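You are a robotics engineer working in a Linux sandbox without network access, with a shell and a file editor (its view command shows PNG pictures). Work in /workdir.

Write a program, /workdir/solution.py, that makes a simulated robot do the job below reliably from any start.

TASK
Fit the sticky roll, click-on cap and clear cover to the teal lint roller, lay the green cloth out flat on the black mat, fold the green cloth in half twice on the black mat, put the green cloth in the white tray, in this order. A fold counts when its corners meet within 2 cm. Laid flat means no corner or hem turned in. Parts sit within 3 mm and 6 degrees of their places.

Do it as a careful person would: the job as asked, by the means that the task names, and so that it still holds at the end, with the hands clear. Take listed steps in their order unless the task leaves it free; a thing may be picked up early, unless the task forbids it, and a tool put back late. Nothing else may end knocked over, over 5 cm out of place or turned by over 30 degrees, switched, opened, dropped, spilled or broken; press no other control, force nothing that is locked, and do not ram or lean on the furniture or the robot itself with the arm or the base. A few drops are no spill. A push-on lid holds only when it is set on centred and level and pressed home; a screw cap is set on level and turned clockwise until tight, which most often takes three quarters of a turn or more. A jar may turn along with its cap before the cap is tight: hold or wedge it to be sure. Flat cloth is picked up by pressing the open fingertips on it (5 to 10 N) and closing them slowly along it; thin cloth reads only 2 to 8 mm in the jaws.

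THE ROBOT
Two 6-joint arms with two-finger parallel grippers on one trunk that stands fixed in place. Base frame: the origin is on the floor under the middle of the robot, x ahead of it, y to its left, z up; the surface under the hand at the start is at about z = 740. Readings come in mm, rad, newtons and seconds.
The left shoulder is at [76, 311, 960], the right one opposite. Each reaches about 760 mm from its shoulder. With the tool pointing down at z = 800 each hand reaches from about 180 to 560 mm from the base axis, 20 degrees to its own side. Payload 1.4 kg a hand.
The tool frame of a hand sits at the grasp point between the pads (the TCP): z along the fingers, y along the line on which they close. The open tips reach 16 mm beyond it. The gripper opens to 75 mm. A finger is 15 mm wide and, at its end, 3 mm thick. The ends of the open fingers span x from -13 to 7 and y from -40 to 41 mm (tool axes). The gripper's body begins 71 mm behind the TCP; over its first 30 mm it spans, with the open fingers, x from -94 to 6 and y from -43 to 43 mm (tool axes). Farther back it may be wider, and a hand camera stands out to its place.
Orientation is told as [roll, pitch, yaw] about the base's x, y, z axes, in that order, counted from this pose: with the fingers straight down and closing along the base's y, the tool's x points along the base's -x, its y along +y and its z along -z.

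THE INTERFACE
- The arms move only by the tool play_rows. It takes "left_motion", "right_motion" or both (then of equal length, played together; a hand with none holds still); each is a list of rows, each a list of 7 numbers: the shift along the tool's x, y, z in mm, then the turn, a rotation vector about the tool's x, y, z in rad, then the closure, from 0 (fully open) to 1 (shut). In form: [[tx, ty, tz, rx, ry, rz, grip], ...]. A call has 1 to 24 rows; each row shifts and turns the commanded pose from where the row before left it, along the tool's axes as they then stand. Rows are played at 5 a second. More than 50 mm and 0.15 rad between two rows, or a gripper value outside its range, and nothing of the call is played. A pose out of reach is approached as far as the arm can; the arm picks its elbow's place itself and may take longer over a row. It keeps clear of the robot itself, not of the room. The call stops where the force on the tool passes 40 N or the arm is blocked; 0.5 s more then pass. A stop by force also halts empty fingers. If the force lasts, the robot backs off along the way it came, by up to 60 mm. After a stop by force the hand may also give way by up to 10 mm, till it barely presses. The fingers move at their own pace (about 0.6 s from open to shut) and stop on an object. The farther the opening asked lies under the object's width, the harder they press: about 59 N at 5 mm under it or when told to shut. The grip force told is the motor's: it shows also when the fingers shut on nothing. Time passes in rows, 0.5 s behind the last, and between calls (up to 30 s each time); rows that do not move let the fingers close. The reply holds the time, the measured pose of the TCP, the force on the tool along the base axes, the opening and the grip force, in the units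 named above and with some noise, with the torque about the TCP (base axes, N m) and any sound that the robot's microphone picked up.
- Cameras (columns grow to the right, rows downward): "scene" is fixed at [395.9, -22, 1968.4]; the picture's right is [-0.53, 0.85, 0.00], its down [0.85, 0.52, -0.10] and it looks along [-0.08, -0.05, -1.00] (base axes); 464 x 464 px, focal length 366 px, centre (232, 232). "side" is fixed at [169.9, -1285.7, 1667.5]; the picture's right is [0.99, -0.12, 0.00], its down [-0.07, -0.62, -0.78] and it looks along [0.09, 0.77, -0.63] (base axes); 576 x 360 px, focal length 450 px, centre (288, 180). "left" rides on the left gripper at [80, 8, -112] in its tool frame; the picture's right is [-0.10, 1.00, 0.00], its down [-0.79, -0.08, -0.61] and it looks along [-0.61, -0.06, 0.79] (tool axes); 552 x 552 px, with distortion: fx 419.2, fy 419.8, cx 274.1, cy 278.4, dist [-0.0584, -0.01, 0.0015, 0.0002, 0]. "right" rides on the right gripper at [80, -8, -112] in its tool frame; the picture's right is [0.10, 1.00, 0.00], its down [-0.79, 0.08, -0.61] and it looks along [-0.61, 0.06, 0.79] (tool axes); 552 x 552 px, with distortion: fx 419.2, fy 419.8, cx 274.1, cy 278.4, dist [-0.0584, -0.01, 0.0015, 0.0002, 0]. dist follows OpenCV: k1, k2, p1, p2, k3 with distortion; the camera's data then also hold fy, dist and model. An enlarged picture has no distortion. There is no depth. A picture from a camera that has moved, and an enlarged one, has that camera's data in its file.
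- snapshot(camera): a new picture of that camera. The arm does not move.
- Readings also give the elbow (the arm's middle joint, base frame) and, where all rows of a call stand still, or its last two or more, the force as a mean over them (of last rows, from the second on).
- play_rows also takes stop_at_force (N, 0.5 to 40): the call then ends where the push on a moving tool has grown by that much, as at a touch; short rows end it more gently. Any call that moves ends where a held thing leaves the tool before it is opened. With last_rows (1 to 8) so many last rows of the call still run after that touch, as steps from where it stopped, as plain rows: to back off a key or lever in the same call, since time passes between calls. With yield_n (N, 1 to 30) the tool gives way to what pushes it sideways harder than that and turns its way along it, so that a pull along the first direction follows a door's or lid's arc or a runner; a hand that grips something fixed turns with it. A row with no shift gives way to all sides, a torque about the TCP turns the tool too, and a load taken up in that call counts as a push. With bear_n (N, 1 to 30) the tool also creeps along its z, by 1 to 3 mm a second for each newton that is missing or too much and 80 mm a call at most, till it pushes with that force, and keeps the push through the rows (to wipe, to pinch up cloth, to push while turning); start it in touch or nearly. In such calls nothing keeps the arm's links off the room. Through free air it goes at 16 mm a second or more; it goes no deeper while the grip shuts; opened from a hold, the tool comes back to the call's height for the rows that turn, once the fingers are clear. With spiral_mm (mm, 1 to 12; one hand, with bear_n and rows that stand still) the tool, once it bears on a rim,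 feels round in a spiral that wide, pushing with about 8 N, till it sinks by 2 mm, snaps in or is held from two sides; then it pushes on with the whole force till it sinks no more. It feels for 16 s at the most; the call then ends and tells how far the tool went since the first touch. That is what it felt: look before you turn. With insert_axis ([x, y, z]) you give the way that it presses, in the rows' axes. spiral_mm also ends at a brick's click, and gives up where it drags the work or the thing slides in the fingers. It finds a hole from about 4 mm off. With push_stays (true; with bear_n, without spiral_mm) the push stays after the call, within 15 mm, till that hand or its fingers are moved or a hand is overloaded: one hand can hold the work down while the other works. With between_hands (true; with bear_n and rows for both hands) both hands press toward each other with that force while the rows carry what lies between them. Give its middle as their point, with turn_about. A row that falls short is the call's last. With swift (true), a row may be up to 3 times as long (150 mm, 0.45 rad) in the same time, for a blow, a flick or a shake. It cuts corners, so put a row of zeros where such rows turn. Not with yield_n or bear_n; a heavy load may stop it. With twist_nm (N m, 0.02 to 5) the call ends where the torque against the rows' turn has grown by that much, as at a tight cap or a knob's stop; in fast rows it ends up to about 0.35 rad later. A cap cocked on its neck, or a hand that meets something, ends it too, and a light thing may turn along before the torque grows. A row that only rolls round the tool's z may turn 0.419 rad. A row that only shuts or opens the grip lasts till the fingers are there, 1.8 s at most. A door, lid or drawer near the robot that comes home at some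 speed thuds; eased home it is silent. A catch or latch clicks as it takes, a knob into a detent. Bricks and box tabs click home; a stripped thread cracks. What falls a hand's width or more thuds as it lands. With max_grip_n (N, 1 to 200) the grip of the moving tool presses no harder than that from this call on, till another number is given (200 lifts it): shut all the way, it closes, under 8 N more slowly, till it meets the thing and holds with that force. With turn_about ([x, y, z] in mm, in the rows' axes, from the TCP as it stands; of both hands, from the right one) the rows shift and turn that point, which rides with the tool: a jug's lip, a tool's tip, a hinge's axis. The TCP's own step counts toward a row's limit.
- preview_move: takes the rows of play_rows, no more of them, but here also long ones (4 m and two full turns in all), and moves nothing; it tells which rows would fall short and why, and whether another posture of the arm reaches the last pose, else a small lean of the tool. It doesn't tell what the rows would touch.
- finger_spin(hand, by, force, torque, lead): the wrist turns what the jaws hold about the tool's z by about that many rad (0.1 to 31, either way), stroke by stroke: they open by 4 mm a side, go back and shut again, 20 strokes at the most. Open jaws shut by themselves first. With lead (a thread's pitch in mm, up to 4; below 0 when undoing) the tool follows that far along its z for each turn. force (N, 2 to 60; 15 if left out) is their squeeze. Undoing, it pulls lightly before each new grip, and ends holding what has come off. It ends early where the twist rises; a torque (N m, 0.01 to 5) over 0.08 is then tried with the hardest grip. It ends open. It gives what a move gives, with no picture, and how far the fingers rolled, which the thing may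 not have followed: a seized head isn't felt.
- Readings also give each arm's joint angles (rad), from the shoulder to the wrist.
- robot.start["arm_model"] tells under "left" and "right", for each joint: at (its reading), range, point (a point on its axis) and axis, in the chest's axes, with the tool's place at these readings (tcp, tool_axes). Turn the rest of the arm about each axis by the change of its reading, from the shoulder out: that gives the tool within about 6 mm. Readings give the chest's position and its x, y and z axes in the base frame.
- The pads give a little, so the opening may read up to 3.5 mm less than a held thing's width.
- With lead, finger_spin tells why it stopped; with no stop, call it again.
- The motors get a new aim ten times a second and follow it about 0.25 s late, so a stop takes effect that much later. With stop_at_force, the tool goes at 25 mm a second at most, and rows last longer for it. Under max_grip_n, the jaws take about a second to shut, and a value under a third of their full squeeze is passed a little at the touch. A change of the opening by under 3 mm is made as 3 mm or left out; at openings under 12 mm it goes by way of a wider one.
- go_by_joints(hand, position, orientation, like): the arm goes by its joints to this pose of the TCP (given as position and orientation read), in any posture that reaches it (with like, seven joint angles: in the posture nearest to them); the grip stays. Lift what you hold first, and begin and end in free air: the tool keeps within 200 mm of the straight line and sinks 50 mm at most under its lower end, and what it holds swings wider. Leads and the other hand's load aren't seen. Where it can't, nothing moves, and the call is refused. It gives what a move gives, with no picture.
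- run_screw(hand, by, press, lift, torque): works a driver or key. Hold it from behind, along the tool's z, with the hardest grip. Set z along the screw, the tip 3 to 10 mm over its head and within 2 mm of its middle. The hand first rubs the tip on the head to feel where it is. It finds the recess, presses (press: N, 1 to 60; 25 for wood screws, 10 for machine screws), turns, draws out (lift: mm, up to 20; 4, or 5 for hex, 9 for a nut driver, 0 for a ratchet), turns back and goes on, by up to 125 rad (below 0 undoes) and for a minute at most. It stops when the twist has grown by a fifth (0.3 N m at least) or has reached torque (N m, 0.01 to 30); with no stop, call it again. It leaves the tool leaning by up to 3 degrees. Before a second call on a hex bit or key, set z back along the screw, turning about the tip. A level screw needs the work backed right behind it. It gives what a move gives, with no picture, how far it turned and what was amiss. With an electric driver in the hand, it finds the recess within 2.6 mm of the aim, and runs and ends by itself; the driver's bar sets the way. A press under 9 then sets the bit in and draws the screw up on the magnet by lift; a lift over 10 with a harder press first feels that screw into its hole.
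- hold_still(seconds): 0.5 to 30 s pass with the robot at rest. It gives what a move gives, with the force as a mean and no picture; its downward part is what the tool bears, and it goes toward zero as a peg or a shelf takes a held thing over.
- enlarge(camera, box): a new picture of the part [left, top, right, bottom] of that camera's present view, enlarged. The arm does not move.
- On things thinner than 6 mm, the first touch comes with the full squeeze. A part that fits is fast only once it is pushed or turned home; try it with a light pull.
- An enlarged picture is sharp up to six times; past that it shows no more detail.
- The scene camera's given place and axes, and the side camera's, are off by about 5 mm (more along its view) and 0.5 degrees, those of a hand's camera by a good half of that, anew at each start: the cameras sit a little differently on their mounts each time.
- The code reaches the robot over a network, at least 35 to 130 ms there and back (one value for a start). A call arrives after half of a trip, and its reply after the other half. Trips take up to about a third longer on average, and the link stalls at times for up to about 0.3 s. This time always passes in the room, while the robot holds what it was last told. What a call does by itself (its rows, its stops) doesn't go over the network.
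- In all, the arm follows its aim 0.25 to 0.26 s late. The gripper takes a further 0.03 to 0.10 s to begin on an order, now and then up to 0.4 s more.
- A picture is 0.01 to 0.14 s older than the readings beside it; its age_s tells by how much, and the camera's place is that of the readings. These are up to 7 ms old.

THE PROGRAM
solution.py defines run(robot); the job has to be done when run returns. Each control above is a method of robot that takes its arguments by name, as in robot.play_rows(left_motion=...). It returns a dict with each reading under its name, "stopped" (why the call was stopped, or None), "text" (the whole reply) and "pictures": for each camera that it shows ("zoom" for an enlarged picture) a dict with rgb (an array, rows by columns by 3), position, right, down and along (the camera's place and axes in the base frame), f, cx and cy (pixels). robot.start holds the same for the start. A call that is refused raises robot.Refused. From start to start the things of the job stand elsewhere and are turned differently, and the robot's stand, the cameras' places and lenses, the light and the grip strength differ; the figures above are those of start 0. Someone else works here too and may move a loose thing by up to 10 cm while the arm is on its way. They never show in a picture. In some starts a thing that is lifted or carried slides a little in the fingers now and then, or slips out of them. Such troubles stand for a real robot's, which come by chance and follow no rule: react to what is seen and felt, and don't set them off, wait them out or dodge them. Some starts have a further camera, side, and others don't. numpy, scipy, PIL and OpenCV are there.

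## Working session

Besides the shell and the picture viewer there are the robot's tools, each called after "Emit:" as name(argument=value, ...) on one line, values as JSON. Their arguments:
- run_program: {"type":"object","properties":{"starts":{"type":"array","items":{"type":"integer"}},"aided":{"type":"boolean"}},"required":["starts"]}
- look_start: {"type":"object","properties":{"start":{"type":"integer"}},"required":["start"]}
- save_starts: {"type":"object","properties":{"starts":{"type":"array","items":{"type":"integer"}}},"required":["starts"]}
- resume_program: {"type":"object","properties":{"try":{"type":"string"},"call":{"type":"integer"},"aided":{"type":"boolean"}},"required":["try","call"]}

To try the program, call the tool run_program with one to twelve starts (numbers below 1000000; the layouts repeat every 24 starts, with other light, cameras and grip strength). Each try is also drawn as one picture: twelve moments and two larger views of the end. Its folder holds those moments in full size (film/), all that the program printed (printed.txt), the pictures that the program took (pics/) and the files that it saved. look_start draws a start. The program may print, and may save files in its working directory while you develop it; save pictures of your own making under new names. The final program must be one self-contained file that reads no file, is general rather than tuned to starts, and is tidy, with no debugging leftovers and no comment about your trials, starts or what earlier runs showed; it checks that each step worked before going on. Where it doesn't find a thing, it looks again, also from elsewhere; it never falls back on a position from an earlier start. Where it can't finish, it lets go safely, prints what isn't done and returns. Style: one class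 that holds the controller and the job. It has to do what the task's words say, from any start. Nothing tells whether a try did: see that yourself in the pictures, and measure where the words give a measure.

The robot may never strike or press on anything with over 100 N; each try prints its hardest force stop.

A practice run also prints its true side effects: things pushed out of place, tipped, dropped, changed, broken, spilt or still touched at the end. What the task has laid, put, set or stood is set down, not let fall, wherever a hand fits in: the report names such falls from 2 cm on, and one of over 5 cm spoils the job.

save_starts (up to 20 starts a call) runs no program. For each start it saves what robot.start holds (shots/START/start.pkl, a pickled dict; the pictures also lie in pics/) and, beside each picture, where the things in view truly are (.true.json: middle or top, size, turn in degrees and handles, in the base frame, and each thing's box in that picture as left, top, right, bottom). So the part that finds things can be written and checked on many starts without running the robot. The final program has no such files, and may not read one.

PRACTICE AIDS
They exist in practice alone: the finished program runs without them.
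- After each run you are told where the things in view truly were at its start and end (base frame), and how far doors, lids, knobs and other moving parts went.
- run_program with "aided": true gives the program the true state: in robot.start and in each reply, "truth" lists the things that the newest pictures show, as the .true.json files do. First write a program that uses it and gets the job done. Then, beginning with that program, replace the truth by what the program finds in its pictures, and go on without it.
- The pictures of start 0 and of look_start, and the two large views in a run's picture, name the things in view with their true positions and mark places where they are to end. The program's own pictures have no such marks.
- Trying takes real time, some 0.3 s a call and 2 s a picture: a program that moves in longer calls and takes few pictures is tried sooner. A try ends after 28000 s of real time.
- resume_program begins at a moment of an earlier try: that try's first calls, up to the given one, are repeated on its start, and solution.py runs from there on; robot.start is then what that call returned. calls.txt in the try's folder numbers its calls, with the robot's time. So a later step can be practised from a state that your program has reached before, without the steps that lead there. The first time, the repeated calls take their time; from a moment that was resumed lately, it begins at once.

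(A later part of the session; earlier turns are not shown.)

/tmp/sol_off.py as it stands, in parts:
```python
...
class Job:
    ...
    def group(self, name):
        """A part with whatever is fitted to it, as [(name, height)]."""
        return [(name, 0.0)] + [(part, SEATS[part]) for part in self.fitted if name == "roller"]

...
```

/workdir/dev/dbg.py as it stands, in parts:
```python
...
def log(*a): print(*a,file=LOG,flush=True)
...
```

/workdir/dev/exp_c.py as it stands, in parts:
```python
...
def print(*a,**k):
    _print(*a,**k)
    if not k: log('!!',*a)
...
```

View /workdir/dev/t.png

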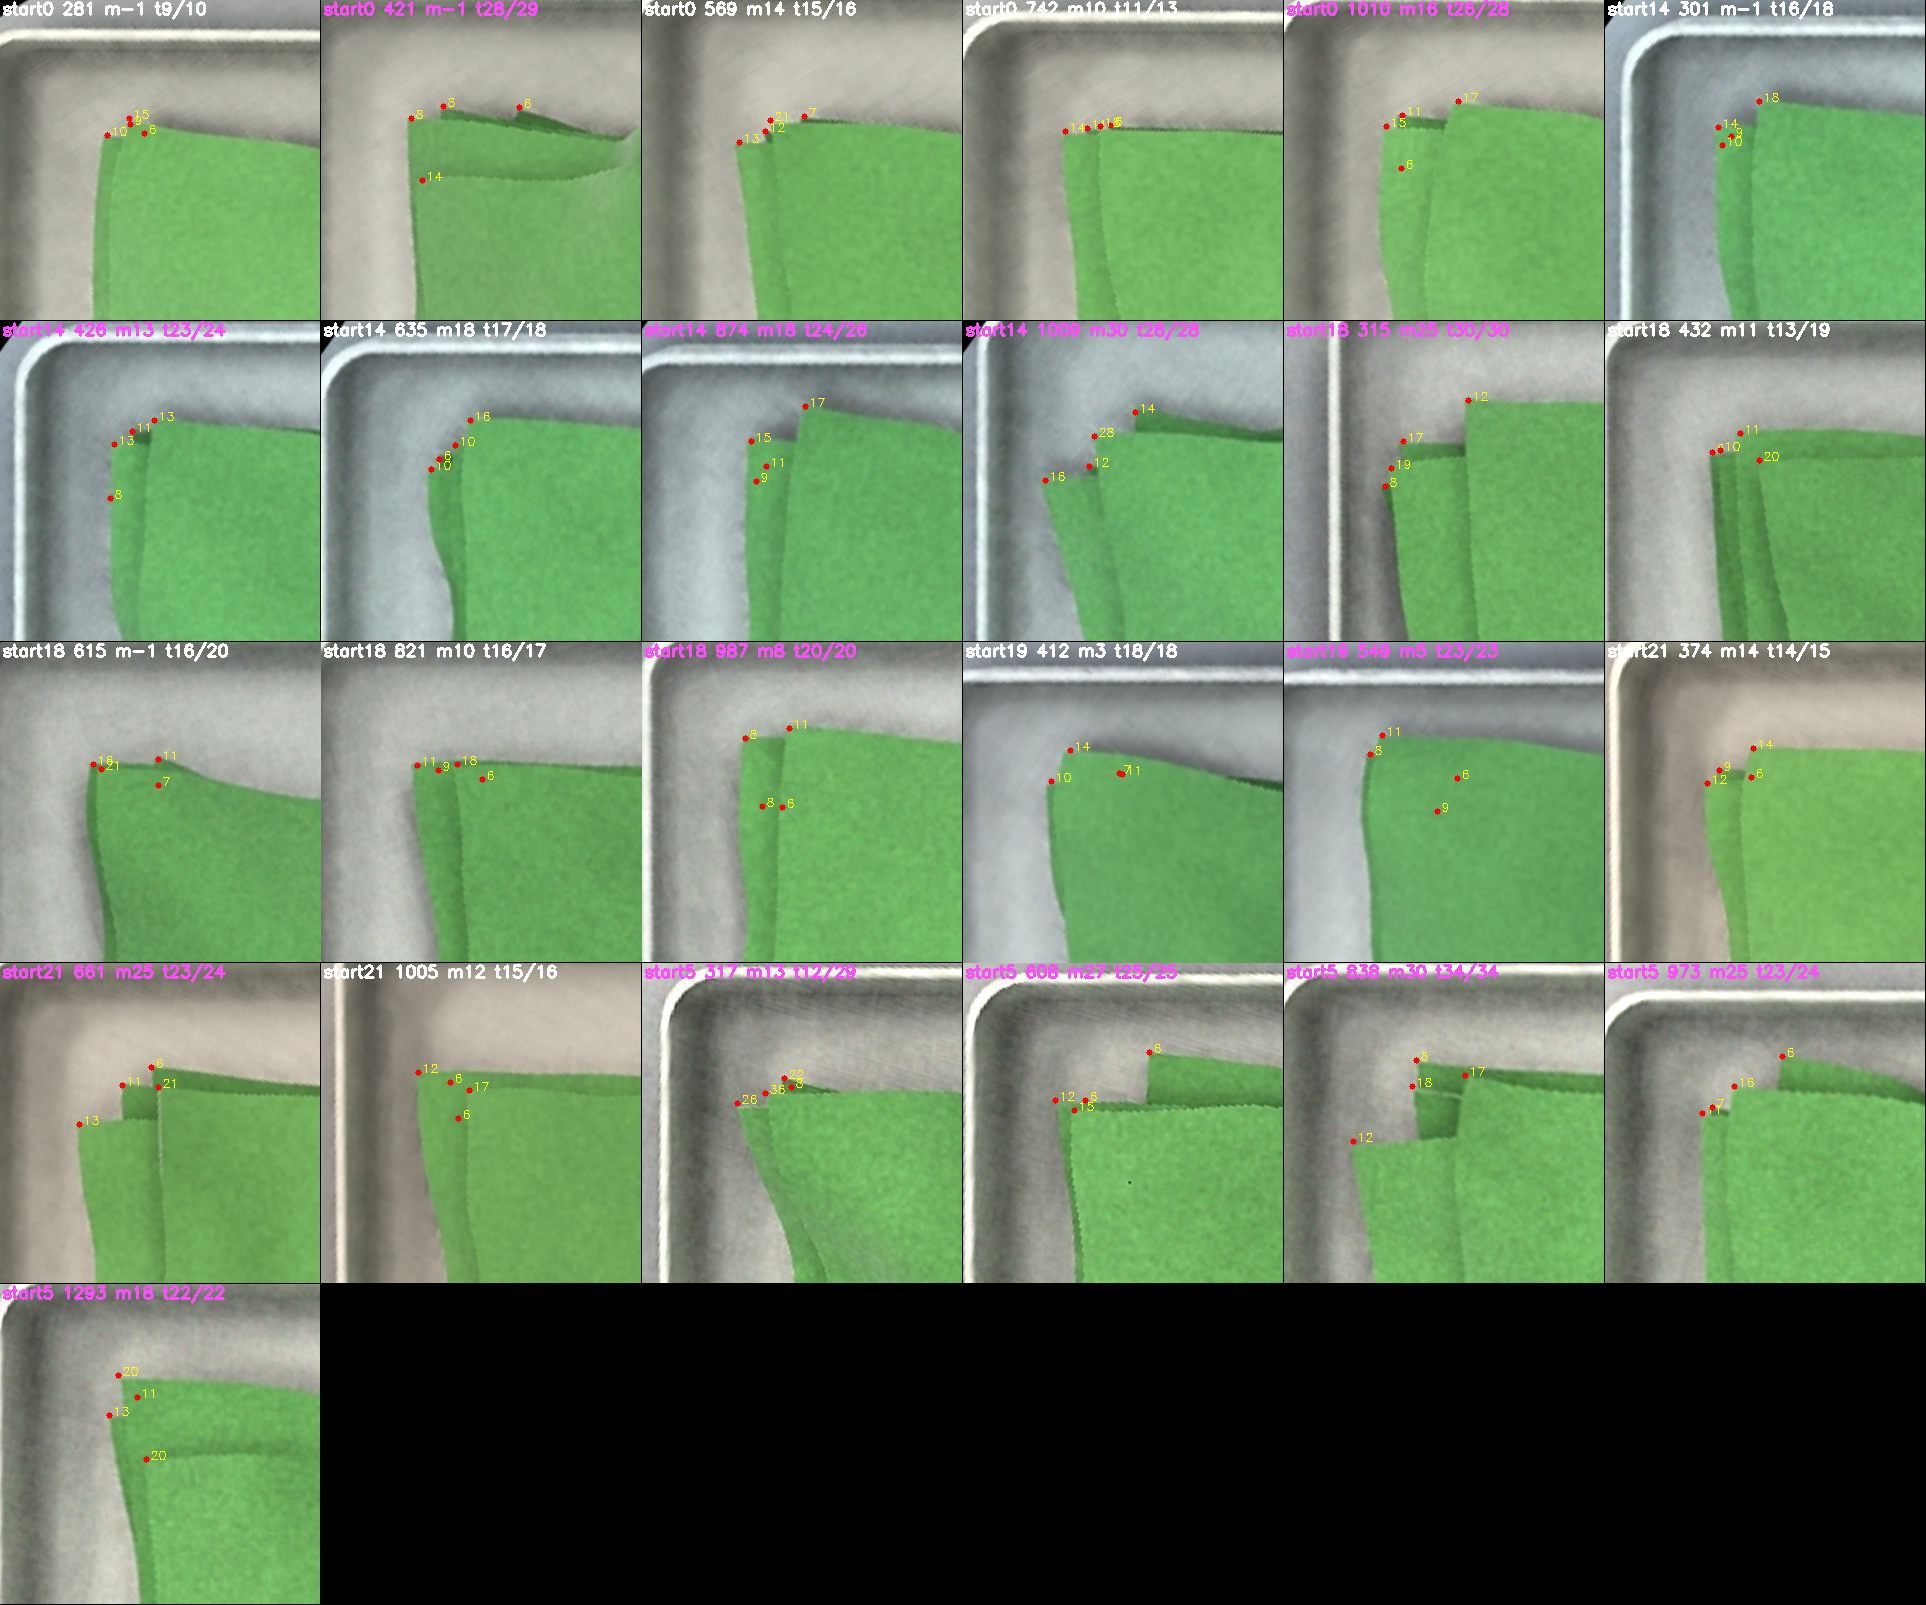

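```bash
cd /workdir && cat > dev/layers.py <<'E'
import sys,glob,re,ast,numpy as np,itertools
np.set_printoptions(precision=1,suppress=True,linewidth=200)
def cycles(pats):
  for f in sorted(sum([glob.glob('/workdir/runs/'+p+'/log.txt') for p in pats],[])):
    cur=None; last=None
    for l in open(f):
        m=re.search(r'(\[\[[-\d, \[\]]+\]\]) open',l); c=np.array(ast.literal_eval(m.group(1)),float) if m else None
        if ' FLAT ' in l or ("pinch ['first_fold']" in l and cur is None):
            if cur: yield cur
            d=last[:,:2]-last[:,:2].mean(0); o=[np.argmax(d@w) for w in ([-1,-1],[1,-1],[1,1],[-1,1])]  # LR UR UL LL
            cur=dict(run=f[14:-8],n=l.split()[0],flat=last[o]); st='f1'; 
        if c is not None: last=c
        if cur is None: continue
        m=re.search(r"pinch \['(\w+)'\]",l)
        if m: st={'first_fold':'f1','second_fold':'f2','stow':'st'}.get(m.group(1))
        if st is None or '!!' in l: yield cur; cur=None; continue
        if c is not None:
            w=l.split()[3]; w=w+l.split()[4] if w=='carry' else w; cur.setdefault(st+'.'+w,c[o]); cur.setdefault('L'+st+'.'+w,l)
        if l.startswith('   gaps'): cur[st+'.gaps']=[float(x) for x in re.findall(r'\d+\.\d*',l)]
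    if cur: yield cur
def sp(c,k=2): return max(np.linalg.norm((a-b)[:k]) for a,b in itertools.combinations(c,2))
if __name__=='__main__':
    R=list(cycles(sys.argv[1:])); 
    for r in R:
        if 'f1.SEE' not in r: continue
        a=r['f1.SEE']; s=f"{r['run'][4:]:8}{r['n']:6} F1 UR-LR {str((a[1]-a[0])[:2].astype(int)):10} UL-LL {str((a[2]-a[3])[:2].astype(int)):10}"
        for k in ('f2.SEE','st.released','st.SEE'):
            if k in r: c=r[k]; d=(c[1:]-c[0]).astype(int); s+=f" | x{d[:,0].tolist()} y{d[:,1].tolist()}".replace(', ',' ').ljust(31)+f"{sp(c):3.0f}/{sp(c,3):2.0f}"
        print(s)
    def stat(name,X): X=np.array(X); print(name,len(X),'median',np.median(X,0).ravel(),' mad',1.48*np.median(np.abs(X-np.median(X,0)),0).ravel())
    stat('F1 UR-LR,UL-LL',[(r['f1.SEE'][[1,2]]-r['f1.SEE'][[0,3]])[:,:2] for r in R if 'f1.SEE' in r])
    for k in ('f2.pinch','f2.carry5','f2.smoothed','f2.SEE','st.pinch','st.carry4','st.carry8','st.released','st.SEE'):
        stat(k+' UR-LR, UL-LL, LL-LR',[(r[k][[1,2,3]]-r[k][[0,3,0]]) for r in R if k in r and 'f1.SEE' in r]) if any(k in r for r in R) else 0
    stat('f2-f1 change',[((r['f2.SEE']-r['f1.SEE'])[[1,2]]-(r['f2.SEE']-r['f1.SEE'])[[0,3]])[:,:2]*[[1,1],[1,0]] for r in R if 'f2.SEE' in r and 'f1.SEE' in r])
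    stat('st-f2 change rel LR',[((r['st.SEE']-r['f2.SEE'])[1:]-(r['st.SEE']-r['f2.SEE'])[0])[:,:2] for r in R if 'st.SEE' in r and 'f2.SEE' in r])
E
python3 dev/layers.py '061*'
```

```text
start0  #214   F1 UR-LR [1 2]      UL-LL [-2 -5]    | x[0 5 3] y[2 0 8]             9/16 | x[-1 1 0] y[-3 -8 0]          8/14 | x[-2 1 -3] y[-2 -7 1]         9/10
start0  #351   F1 UR-LR [  1 -10]  UL-LL [-25 -13]  | x[-2 1 26] y[-11 -14 -9]     28/30 | x[1 4 18] y[-17 -24 -19]     26/30 | x[0 3 19] y[-18 -26 -20]     28/29
start0  #500   F1 UR-LR [-1 -5]    UL-LL [-5 -8]    | x[-2 3 10] y[-3 -15 -5]      15/16 | x[4 7 3] y[-7 -14 -1]        16/17 | x[4 7 2] y[-7 -13 -1]        15/16
start0  #673   F1 UR-LR [-2 -3]    UL-LL [ 3 -7]    | x[-5 -4 0] y[-3 -4 4]         9/14 | x[0 2 2] y[-3 -6 4]          10/17 | x[1 2 1] y[-3 -7 4]          11/13
start0  #940   F1 UR-LR [-3 -2]    UL-LL [-1 -5]    | x[-3 2 -4] y[-2 -4 15]       20/20 | x[-13 -9 -14] y[2 2 18]      23/29 | x[-13 -10 -16] y[3 1 20]     26/28
start14 #228   F1 UR-LR [ 6 -4]    UL-LL [ 0 -8]    | x[7 3 1] y[-4 -4 4]          10/13 | x[2 -3 -6] y[-3 -2 6]        12/16 | x[2 -3 -10] y[-2 -2 9]       16/18
start14 #353   F1 UR-LR [11 -5]    UL-LL [ 0 -9]    | x[11 2 1] y[-4 -1 4]         13/14 | x[12 0 -4] y[-1 -3 6]        17/22 | x[17 3 -3] y[-6 -4 6]        23/24
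start14 #565   F1 UR-LR [ 3 -3]    UL-LL [  3 -10]  | x[3 0 1] y[-2 4 6]            8/15 | x[4 0 -8] y[-1 4 9]          16/28 | x[2 -4 -11] y[-1 5 10]       17/18
start14 #803   F1 UR-LR [ 4 -2]    UL-LL [ 3 -6]    | x[4 -4 -12] y[-1 -2 8]       18/18 | x[0 -7 -14] y[1 -3 8]        16/30 | x[-4 -11 -20] y[3 0 14]      24/26
start14 #940   F1 UR-LR [1 4]      UL-LL [ 11 -11]  | x[0 19 11] y[4 -15 0]        27/27 | x[-14 0 -10] y[11 -8 5]      24/24 | x[-14 3 -10] y[12 -10 5]     28/28
start18 #247   F1 UR-LR [ 4 -1]    UL-LL [ 6 -6]    | x[2 13 3] y[1 -3 12]         18/18 | x[-9 -2 -17] y[5 2 18]       25/28 | x[-10 -3 -21] y[5 2 21]      30/30
start18 #363   F1 UR-LR [ 0 -2]    UL-LL [ -2 -15]  | x[0 -4 9] y[-2 0 8]          15/17 | x[1 -3 5] y[2 8 14]          15/33 | x[0 -4 4] y[2 7 12]          13/19
start18 #543   F1 UR-LR [-4 -4]    UL-LL [ 0 -4]    | x[-5 0 1] y[-3 -10 -3]       10/14 | x[-7 -7 -3] y[-1 -17 -13]    18/28 | x[-6 -4 -2] y[0 -16 -14]     16/20
start18 #753   F1 UR-LR [-11  -4]  UL-LL [-19 -17]  | x[-12 -9 6] y[-4 -17 -11]    19/22 | x[-3 -4 -2] y[-11 -16 -6]    16/21 | x[-2 -3 -2] y[-11 -16 -6]    16/17
start18 #918   F1 UR-LR [ 8 -7]    UL-LL [-4 -9]    | x[8 6 9] y[-7 -22 -14]       23/23 | x[-2 -18 -18] y[-4 -10 1]    21/22 | x[0 -17 -19] y[-5 -9 2]      20/20
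start19 #344   F1 UR-LR [0 2]      UL-LL [-1 -4]    | x[0 6 3] y[2 -19 -14]        22/22 | x[0 3 -7] y[2 -13 -8]        15/28 | x[0 2 -6] y[2 -16 -10]       18/18
start19 #479   F1 UR-LR [18  2]    UL-LL [ 3 -6]    | x[7 -1 -4] y[-3 -29 -25]     29/29 | x[7 -7 -10] y[-3 -21 -17]    23/24 | x[8 -6 -11] y[-4 -21 -17]    23/23
start21 #303   F1 UR-LR [-3 -2]    UL-LL [ 0 -5]    | x[-3 1 -1] y[-3 -4 3]         7/11 | x[-1 4 -4] y[-7 -8 2]        13/20 | x[-1 3 -5] y[-7 -9 3]        14/15
start21 #470   F1 UR-LR [ 1 -5]    UL-LL [-2 -3]    | x[2 -10 -14] y[-4 -9 2]      17/19
start21 #594   F1 UR-LR [ 0 -4]    UL-LL [-1 -1]    | x[-2 18 11] y[4 -19 3]       30/31 | x[5 15 11] y[-5 -14 8]       22/28 | x[6 16 9] y[-6 -16 6]        23/24
start21 #771   F1 UR-LR [-10  -4]  UL-LL [-34 -13] 
start21 #934   F1 UR-LR [-1 -4]    UL-LL [-25  -7]  | x[0 6 20] y[-6 -18 -8]       22/25 | x[-9 -10 -3] y[-2 -8 6]      16/16 | x[-9 -9 -4] y[-2 -8 6]       15/16
start5  #246   F1 UR-LR [0 1]      UL-LL [ 4 -3]    | x[0 12 4] y[1 -2 12]         16/16 | x[-5 2 2] y[6 -3 7]          11/31 | x[0 7 6] y[4 -6 5]           12/29
start5  #538   F1 UR-LR [ 4 -3]    UL-LL [-2 -4]    | x[3 6 4] y[-3 -8 -1]         10/14 | x[14 14 17] y[-15 -19 -14]   24/29 | x[12 12 16] y[-16 -21 -15]   24/25
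start5  #768   F1 UR-LR [-1  5]    UL-LL [ 8 -2]    | x[-2 19 6] y[8 -14 14]       31/31 | x[7 19 6] y[9 -10 17]        30/31 | x[8 20 5] y[3 -14 16]        34/34
start5  #904   F1 UR-LR [ 3 -1]    UL-LL [ 4 -5]    | x[3 8 1] y[-1 -4 6]          12/12 | x[13 15 11] y[-16 -17 -8]    23/25 | x[13 15 9] y[-17 -18 -8]     23/24
start5  #1225  F1 UR-LR [ 6 -7]    UL-LL [-26 -12]  | x[4 1 26] y[-7 -5 -1]        26/30 | x[4 -3 18] y[-6 -2 6]        22/23 | x[5 -4 17] y[-6 -1 6]        22/22
F1 UR-LR,UL-LL 27 median [ 1. -3. -1. -6.]  mad [4.4 3.  5.9 3. ]
f2.pinch UR-LR, UL-LL, LL-LR 26 median [  1.   -2.5   5.  -10.5  -2.   11.   28.5 304.    0. ]  mad [ 3.7  2.2  3.  11.1  3.7  6.7 17.   7.4  4.4]
f2.carry5 UR-LR, UL-LL, LL-LR 26 median [  0.5  -3.    5.  -15.   -6.5  12.5  24.5  85.5  17.5]  mad [ 3.7  3.   3.  10.4  5.2  5.2 15.5 11.8  8.9]
f2.smoothed UR-LR, UL-LL, LL-LR 26 median [ 0.  -2.5  3.5  1.5 -8.5 -4.   3.5  3.  12.5]  mad [4.4 2.2 2.2 6.7 4.4 3.  5.2 8.9 2.2]
f2.SEE UR-LR, UL-LL, LL-LR 26 median [ 0. -3.  3.  2. -8. -5.  3.  3. 12.]  mad [4.4 2.2 1.5 7.4 3.7 3.  5.2 7.4 3. ]
st.pinch UR-LR, UL-LL, LL-LR 25 median [  0.   0.   5.  -2. -10.  -5.   3.   6.  21.]  mad [3.  3.  5.9 7.4 5.9 5.9 7.4 7.4 8.9]
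st.carry4 UR-LR, UL-LL, LL-LR 25 median [ 0. -1.  7. -1. -9. -4. -1.  7. 21.]  mad [7.4 3.  7.4 5.9 5.9 5.9 7.4 7.4 8.9]
st.carry8 UR-LR, UL-LL, LL-LR 25 median [  1.  -1.   8.  -1. -10.  -5.   4.   6.  23.]  mad [ 4.4  4.4  7.4  7.4  4.4  5.9  5.9  4.4 11.8]
st.released UR-LR, UL-LL, LL-LR 25 median [  0.  -3.   6.   3. -10.  -5.  -3.   5.  18.]  mad [ 5.9  5.9  5.9  7.4  4.4  5.9 10.4  7.4  8.9]
st.SEE UR-LR, UL-LL, LL-LR 25 median [  0.  -2.   3.   5. -11.  -5.  -3.   5.   9.]  mad [ 5.9  5.9  1.5  5.9  5.9  3.  11.8  8.9  3. ]
f2-f1 change 26 median [-0.5  0.   2.5  0. ]  mad [0.7 0.7 3.7 0. ]
st-f2 change rel LR 25 median [ 0.  0. -4.  2. -7.  4.]  mad [8.9 5.9 7.4 7.4 5.9 4.4]
```

```bash
cd /workdir && python3 - <<'E'
import sys; sys.path.insert(0,'dev')
from layers import *
for r in cycles(['061*']):
    if 'f1.SEE' not in r: continue
    a=r['f1.SEE']; d=(a[[1,2]]-a[[0,3]])[:,0]
    m=re.search(r"\[\('l.*?\)\]",r['Lf1.pinch']).group(0)
    print(r['run'][4:],r['n'],d,m)
    if abs(d).max()>10:
        for k in ('flat','f1.pinch','f1.carry4','f1.carry5','f1.opened','f1.smoothed'):
            print('      ',k.ljust(12),r[k].astype(int).tolist(), re.search(r"\[\(.*?\)\]",r['L'+k]).group(0) if 'carry' in k else '')
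E
```

```text
start0 #214 [ 1. -2.] [('l', 3.0, [554, 10, 739], [-88, 34]), ('r', 3.4, [556, -269, 737], [91, 4])]
start0 #351 [  1. -25.] [('l', 3.0, [546, 24, 740], [-87, 30]), ('r', 3.4, [555, -264, 737], [92, 5])]
       flat         [[263, -285, 745], [579, -278, 742], [571, 40, 745], [270, 22, 759]] 
       f1.pinch     [[266, -286, 745], [555, -279, 742], [545, 35, 742], [270, 27, 756]] 
       f1.carry4    [[271, -276, 745], [332, -285, 800], [327, 26, 798], [288, 35, 756]] [(3.0, [326, 17, 796]), (3.0, [330, -271, 798])]
       f1.carry5    [[269, -275, 745], [302, -287, 750], [328, 23, 757], [287, 37, 755]] [(3.0, [327, 13, 754]), (3.4, [300, -273, 749])]
       f1.opened    [[269, -275, 745], [282, -284, 767], [320, -17, 787], [285, 37, 755]] 
       f1.smoothed  [[266, -275, 744], [267, -285, 754], [255, 27, 755], [280, 40, 748]] 
start0 #500 [-1. -5.] [('l', 2.3, [550, 17, 739], [-86, 34]), ('r', 3.0, [554, -274, 737], [92, 4])]
start0 #673 [-2.  3.] [('l', 2.7, [569, -3, 739], [-84, 42]), ('r', 3.0, [551, -291, 737], [87, 5])]
start0 #940 [-3. -1.] [('l', 2.7, [562, 10, 740], [-89, 38]), ('r', 3.0, [555, -278, 737], [90, 4])]
start14 #228 [6. 0.] [('l', 2.7, [552, 55, 738], [-89, 32]), ('r', 2.7, [543, -234, 740], [88, 5])]
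start14 #353 [11.  0.] [('l', 2.7, [556, 60, 739], [-88, 33]), ('r', 2.3, [557, -228, 740], [90, 5])]
       flat         [[265, -240, 752], [577, -241, 750], [581, 75, 742], [266, 73, 751]] 
       f1.pinch     [[269, -242, 752], [556, -230, 761], [557, 72, 745], [272, 75, 751]] 
       f1.carry4    [[270, -241, 752], [332, -225, 817], [334, 69, 804], [276, 76, 751]] [(2.3, [333, 59, 798]), (2.3, [332, -222, 797])]
       f1.carry5    [[267, -241, 752], [295, -232, 769], [305, 63, 758], [275, 75, 751]] [(2.3, [304, 54, 752]), (2.3, [295, -230, 749])]
       f1.opened    [[265, -243, 749], [276, -248, 754], [280, 64, 764], [273, 74, 751]] 
       f1.smoothed  [[264, -242, 751], [275, -247, 754], [271, 66, 752], [271, 75, 750]] 
start14 #565 [3. 3.] [('l', 2.3, [558, 64, 739], [-88, 34]), ('r', 2.7, [561, -226, 740], [90, 12])]
start14 #803 [4. 3.] [('l', 2.7, [563, 63, 739], [-88, 39]), ('r', 3.1, [554, -230, 740], [88, 9])]
start14 #940 [ 1. 11.] [('l', 2.0, [575, 50, 739], [-82, 34]), ('r', 2.3, [558, -239, 740], [88, 9])]
       flat         [[267, -239, 751], [582, -253, 744], [594, 64, 743], [277, 72, 742]] 
       f1.pinch     [[274, -244, 752], [557, -249, 750], [575, 51, 751], [279, 73, 742]] 
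       f1.carry4    [[274, -244, 752], [334, -237, 809], [348, 52, 805], [279, 73, 742]] [(1.6, [347, 53, 797]), (2.3, [335, -227, 799])]
       f1.carry5    [[267, -238, 751], [299, -245, 760], [304, 51, 759], [277, 73, 742]] [(1.6, [303, 52, 750]), (2.3, [300, -235, 751])]
       f1.opened    [[268, -242, 752], [281, -236, 771], [286, 63, 755], [276, 74, 742]] 
       f1.smoothed  [[263, -242, 747], [264, -238, 749], [286, 63, 754], [275, 74, 742]] 
start18 #247 [4. 6.] [('l', 2.2, [535, 152, 737], [-88, 5]), ('r', 3.0, [551, -136, 740], [91, 16])]
start18 #363 [ 0. -2.] [('l', 3.5, [553, 133, 737], [-92, 13]), ('r', 2.6, [556, -153, 740], [88, 12])]
start18 #543 [-4.  0.] [('l', 3.2, [556, 147, 737], [-89, 13]), ('r', 2.1, [572, -145, 740], [89, 25])]
start18 #753 [-11. -19.] [('l', 2.2, [553, 153, 736], [-88, 5]), ('r', 2.9, [555, -140, 740], [90, 21])]
       flat         [[264, -159, 748], [579, -152, 747], [565, 164, 751], [253, 153, 750]] 
       f1.pinch     [[269, -157, 748], [556, -156, 753], [550, 152, 764], [269, 161, 749]] 
       f1.carry4    [[271, -157, 748], [332, -161, 814], [312, 137, 819], [269, 161, 749]] [(2.1, [312, 137, 795]), (2.9, [332, -148, 799])]
       f1.carry5    [[274, -156, 749], [300, -164, 766], [292, 136, 774], [269, 163, 748]] [(2.1, [292, 137, 749]), (2.9, [300, -151, 751])]
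       f1.opened    [[269, -154, 748], [280, -157, 779], [275, 141, 755], [269, 164, 747]] 
       f1.smoothed  [[266, -155, 742], [255, -159, 746], [248, 147, 744], [267, 164, 744]] 
start18 #918 [ 8. -4.] [('l', 3.4, [545, 142, 737], [-83, 9]), ('r', 1.9, [578, -146, 741], [88, 29])]
start19 #344 [ 0. -1.] [('l', 3.1, [542, 147, 739], [-88, 12]), ('r', 2.4, [548, -141, 738], [91, 5])]
start19 #479 [18.  3.] [('l', 3.1, [542, 154, 739], [-88, 12]), ('r', 2.4, [556, -139, 738], [91, 9])]
       flat         [[258, -151, 744], [574, -154, 743], [570, 165, 742], [256, 155, 746]] 
       f1.pinch     [[268, -159, 744], [551, -146, 743], [541, 161, 742], [256, 155, 746]] 
       f1.carry4    [[270, -161, 744], [331, -143, 796], [327, 153, 798], [257, 154, 746]] [(3.1, [327, 145, 796]), (2.4, [330, -138, 795])]
       f1.carry5    [[271, -161, 744], [297, -155, 751], [289, 148, 751], [255, 153, 746]] [(3.1, [289, 139, 750]), (2.4, [295, -150, 749])]
       f1.opened    [[271, -161, 744], [291, -162, 759], [269, 148, 763], [254, 153, 746]] 
       f1.smoothed  [[268, -162, 744], [286, -160, 759], [256, 148, 755], [253, 154, 745]] 
start21 #303 [-3.  0.] [('l', 2.9, [553, 26, 738], [-86, 29]), ('r', 3.1, [562, -261, 742], [84, 16])]
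start21 #470 [ 1. -2.] [('l', 2.9, [564, 14, 738], [-86, 38]), ('r', 3.4, [562, -279, 741], [91, 12])]
start21 #594 [ 0. -1.] [('l', 2.4, [552, 5, 738], [-88, 34]), ('r', 3.1, [559, -278, 741], [90, 9])]
start21 #771 [-10. -34.] [('l', 1.9, [565, 11, 739], [-89, 37]), ('r', 3.4, [553, -275, 740], [89, 5])]
       flat         [[265, -285, 742], [583, -291, 743], [578, 27, 742], [265, 28, 742]] 
       f1.pinch     [[268, -284, 742], [553, -290, 742], [561, 15, 741], [282, 35, 742]] 
       f1.carry4    [[273, -286, 742], [335, -286, 799], [334, 19, 794], [281, 33, 742]] [(1.9, [335, 14, 796]), (3.1, [334, -271, 798])]
       f1.carry5    [[279, -285, 742], [301, -287, 749], [318, 18, 753], [275, 31, 742]] [(1.9, [318, 12, 754]), (3.4, [300, -271, 749])]
       f1.opened    [[283, -287, 742], [295, -285, 779], [317, 10, 763], [266, 28, 742]] 
       f1.smoothed  [[282, -287, 742], [272, -291, 755], [232, 16, 748], [266, 29, 742]] 
start21 #934 [ -1. -25.] [('l', 3.8, [576, 8, 739], [-91, 42]), ('r', 3.4, [555, -276, 740], [88, 5])]
       flat         [[268, -283, 742], [581, -294, 743], [589, 24, 746], [275, 26, 742]] 
       f1.pinch     [[270, -275, 742], [553, -292, 743], [572, 21, 741], [302, 38, 742]] 
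       f1.carry4    [[272, -275, 742], [336, -283, 798], [338, 26, 800], [303, 38, 742]] [(3.6, [337, 13, 797]), (3.1, [336, -268, 798])]
       f1.carry5    [[271, -274, 742], [305, -282, 750], [340, 26, 758], [295, 36, 742]] [(3.6, [339, 14, 754]), (3.1, [305, -265, 750])]
       f1.opened    [[271, -274, 742], [285, -276, 771], [325, 13, 801], [293, 38, 742]] 
       f1.smoothed  [[268, -273, 742], [267, -277, 753], [266, 34, 747], [291, 41, 742]] 
start5 #246 [0. 4.] [('l', 3.2, [540, 9, 740], [-87, 42]), ('r', 3.2, [542, -277, 740], [89, 5])]
start5 #538 [ 4. -2.] [('l', 2.4, [546, 8, 740], [-87, 38]), ('r', 3.2, [540, -276, 740], [91, 5])]
start5 #768 [-1.  8.] [('l', 2.4, [552, 8, 741], [-88, 42]), ('r', 3.2, [540, -278, 740], [89, 5])]
start5 #904 [3. 4.] [('l', 2.8, [551, 9, 740], [-86, 42]), ('r', 3.2, [540, -280, 740], [90, 5])]
start5 #1225 [  6. -26.] [('l', 3.2, [552, 8, 741], [-87, 42]), ('r', 3.2, [537, -284, 739], [90, 5])]
       flat         [[252, -290, 744], [567, -296, 742], [570, 21, 749], [258, 20, 742]] 
       f1.pinch     [[255, -282, 744], [538, -296, 743], [552, 13, 758], [299, 31, 742]] 
       f1.carry4    [[258, -282, 744], [319, -292, 797], [329, 8, 813], [298, 31, 742]] [(3.2, [328, 10, 795]), (3.2, [318, -280, 795])]
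       f1.carry5    [[255, -280, 744], [292, -290, 749], [353, 5, 772], [297, 31, 742]] [(3.2, [352, 8, 756]), (3.2, [291, -278, 748])]
       f1.opened    [[255, -280, 744], [274, -286, 768], [353, -10, 795], [296, 31, 742]] 
       f1.smoothed  [[255, -280, 743], [261, -287, 755], [268, 20, 742], [294, 32, 742]] 
```

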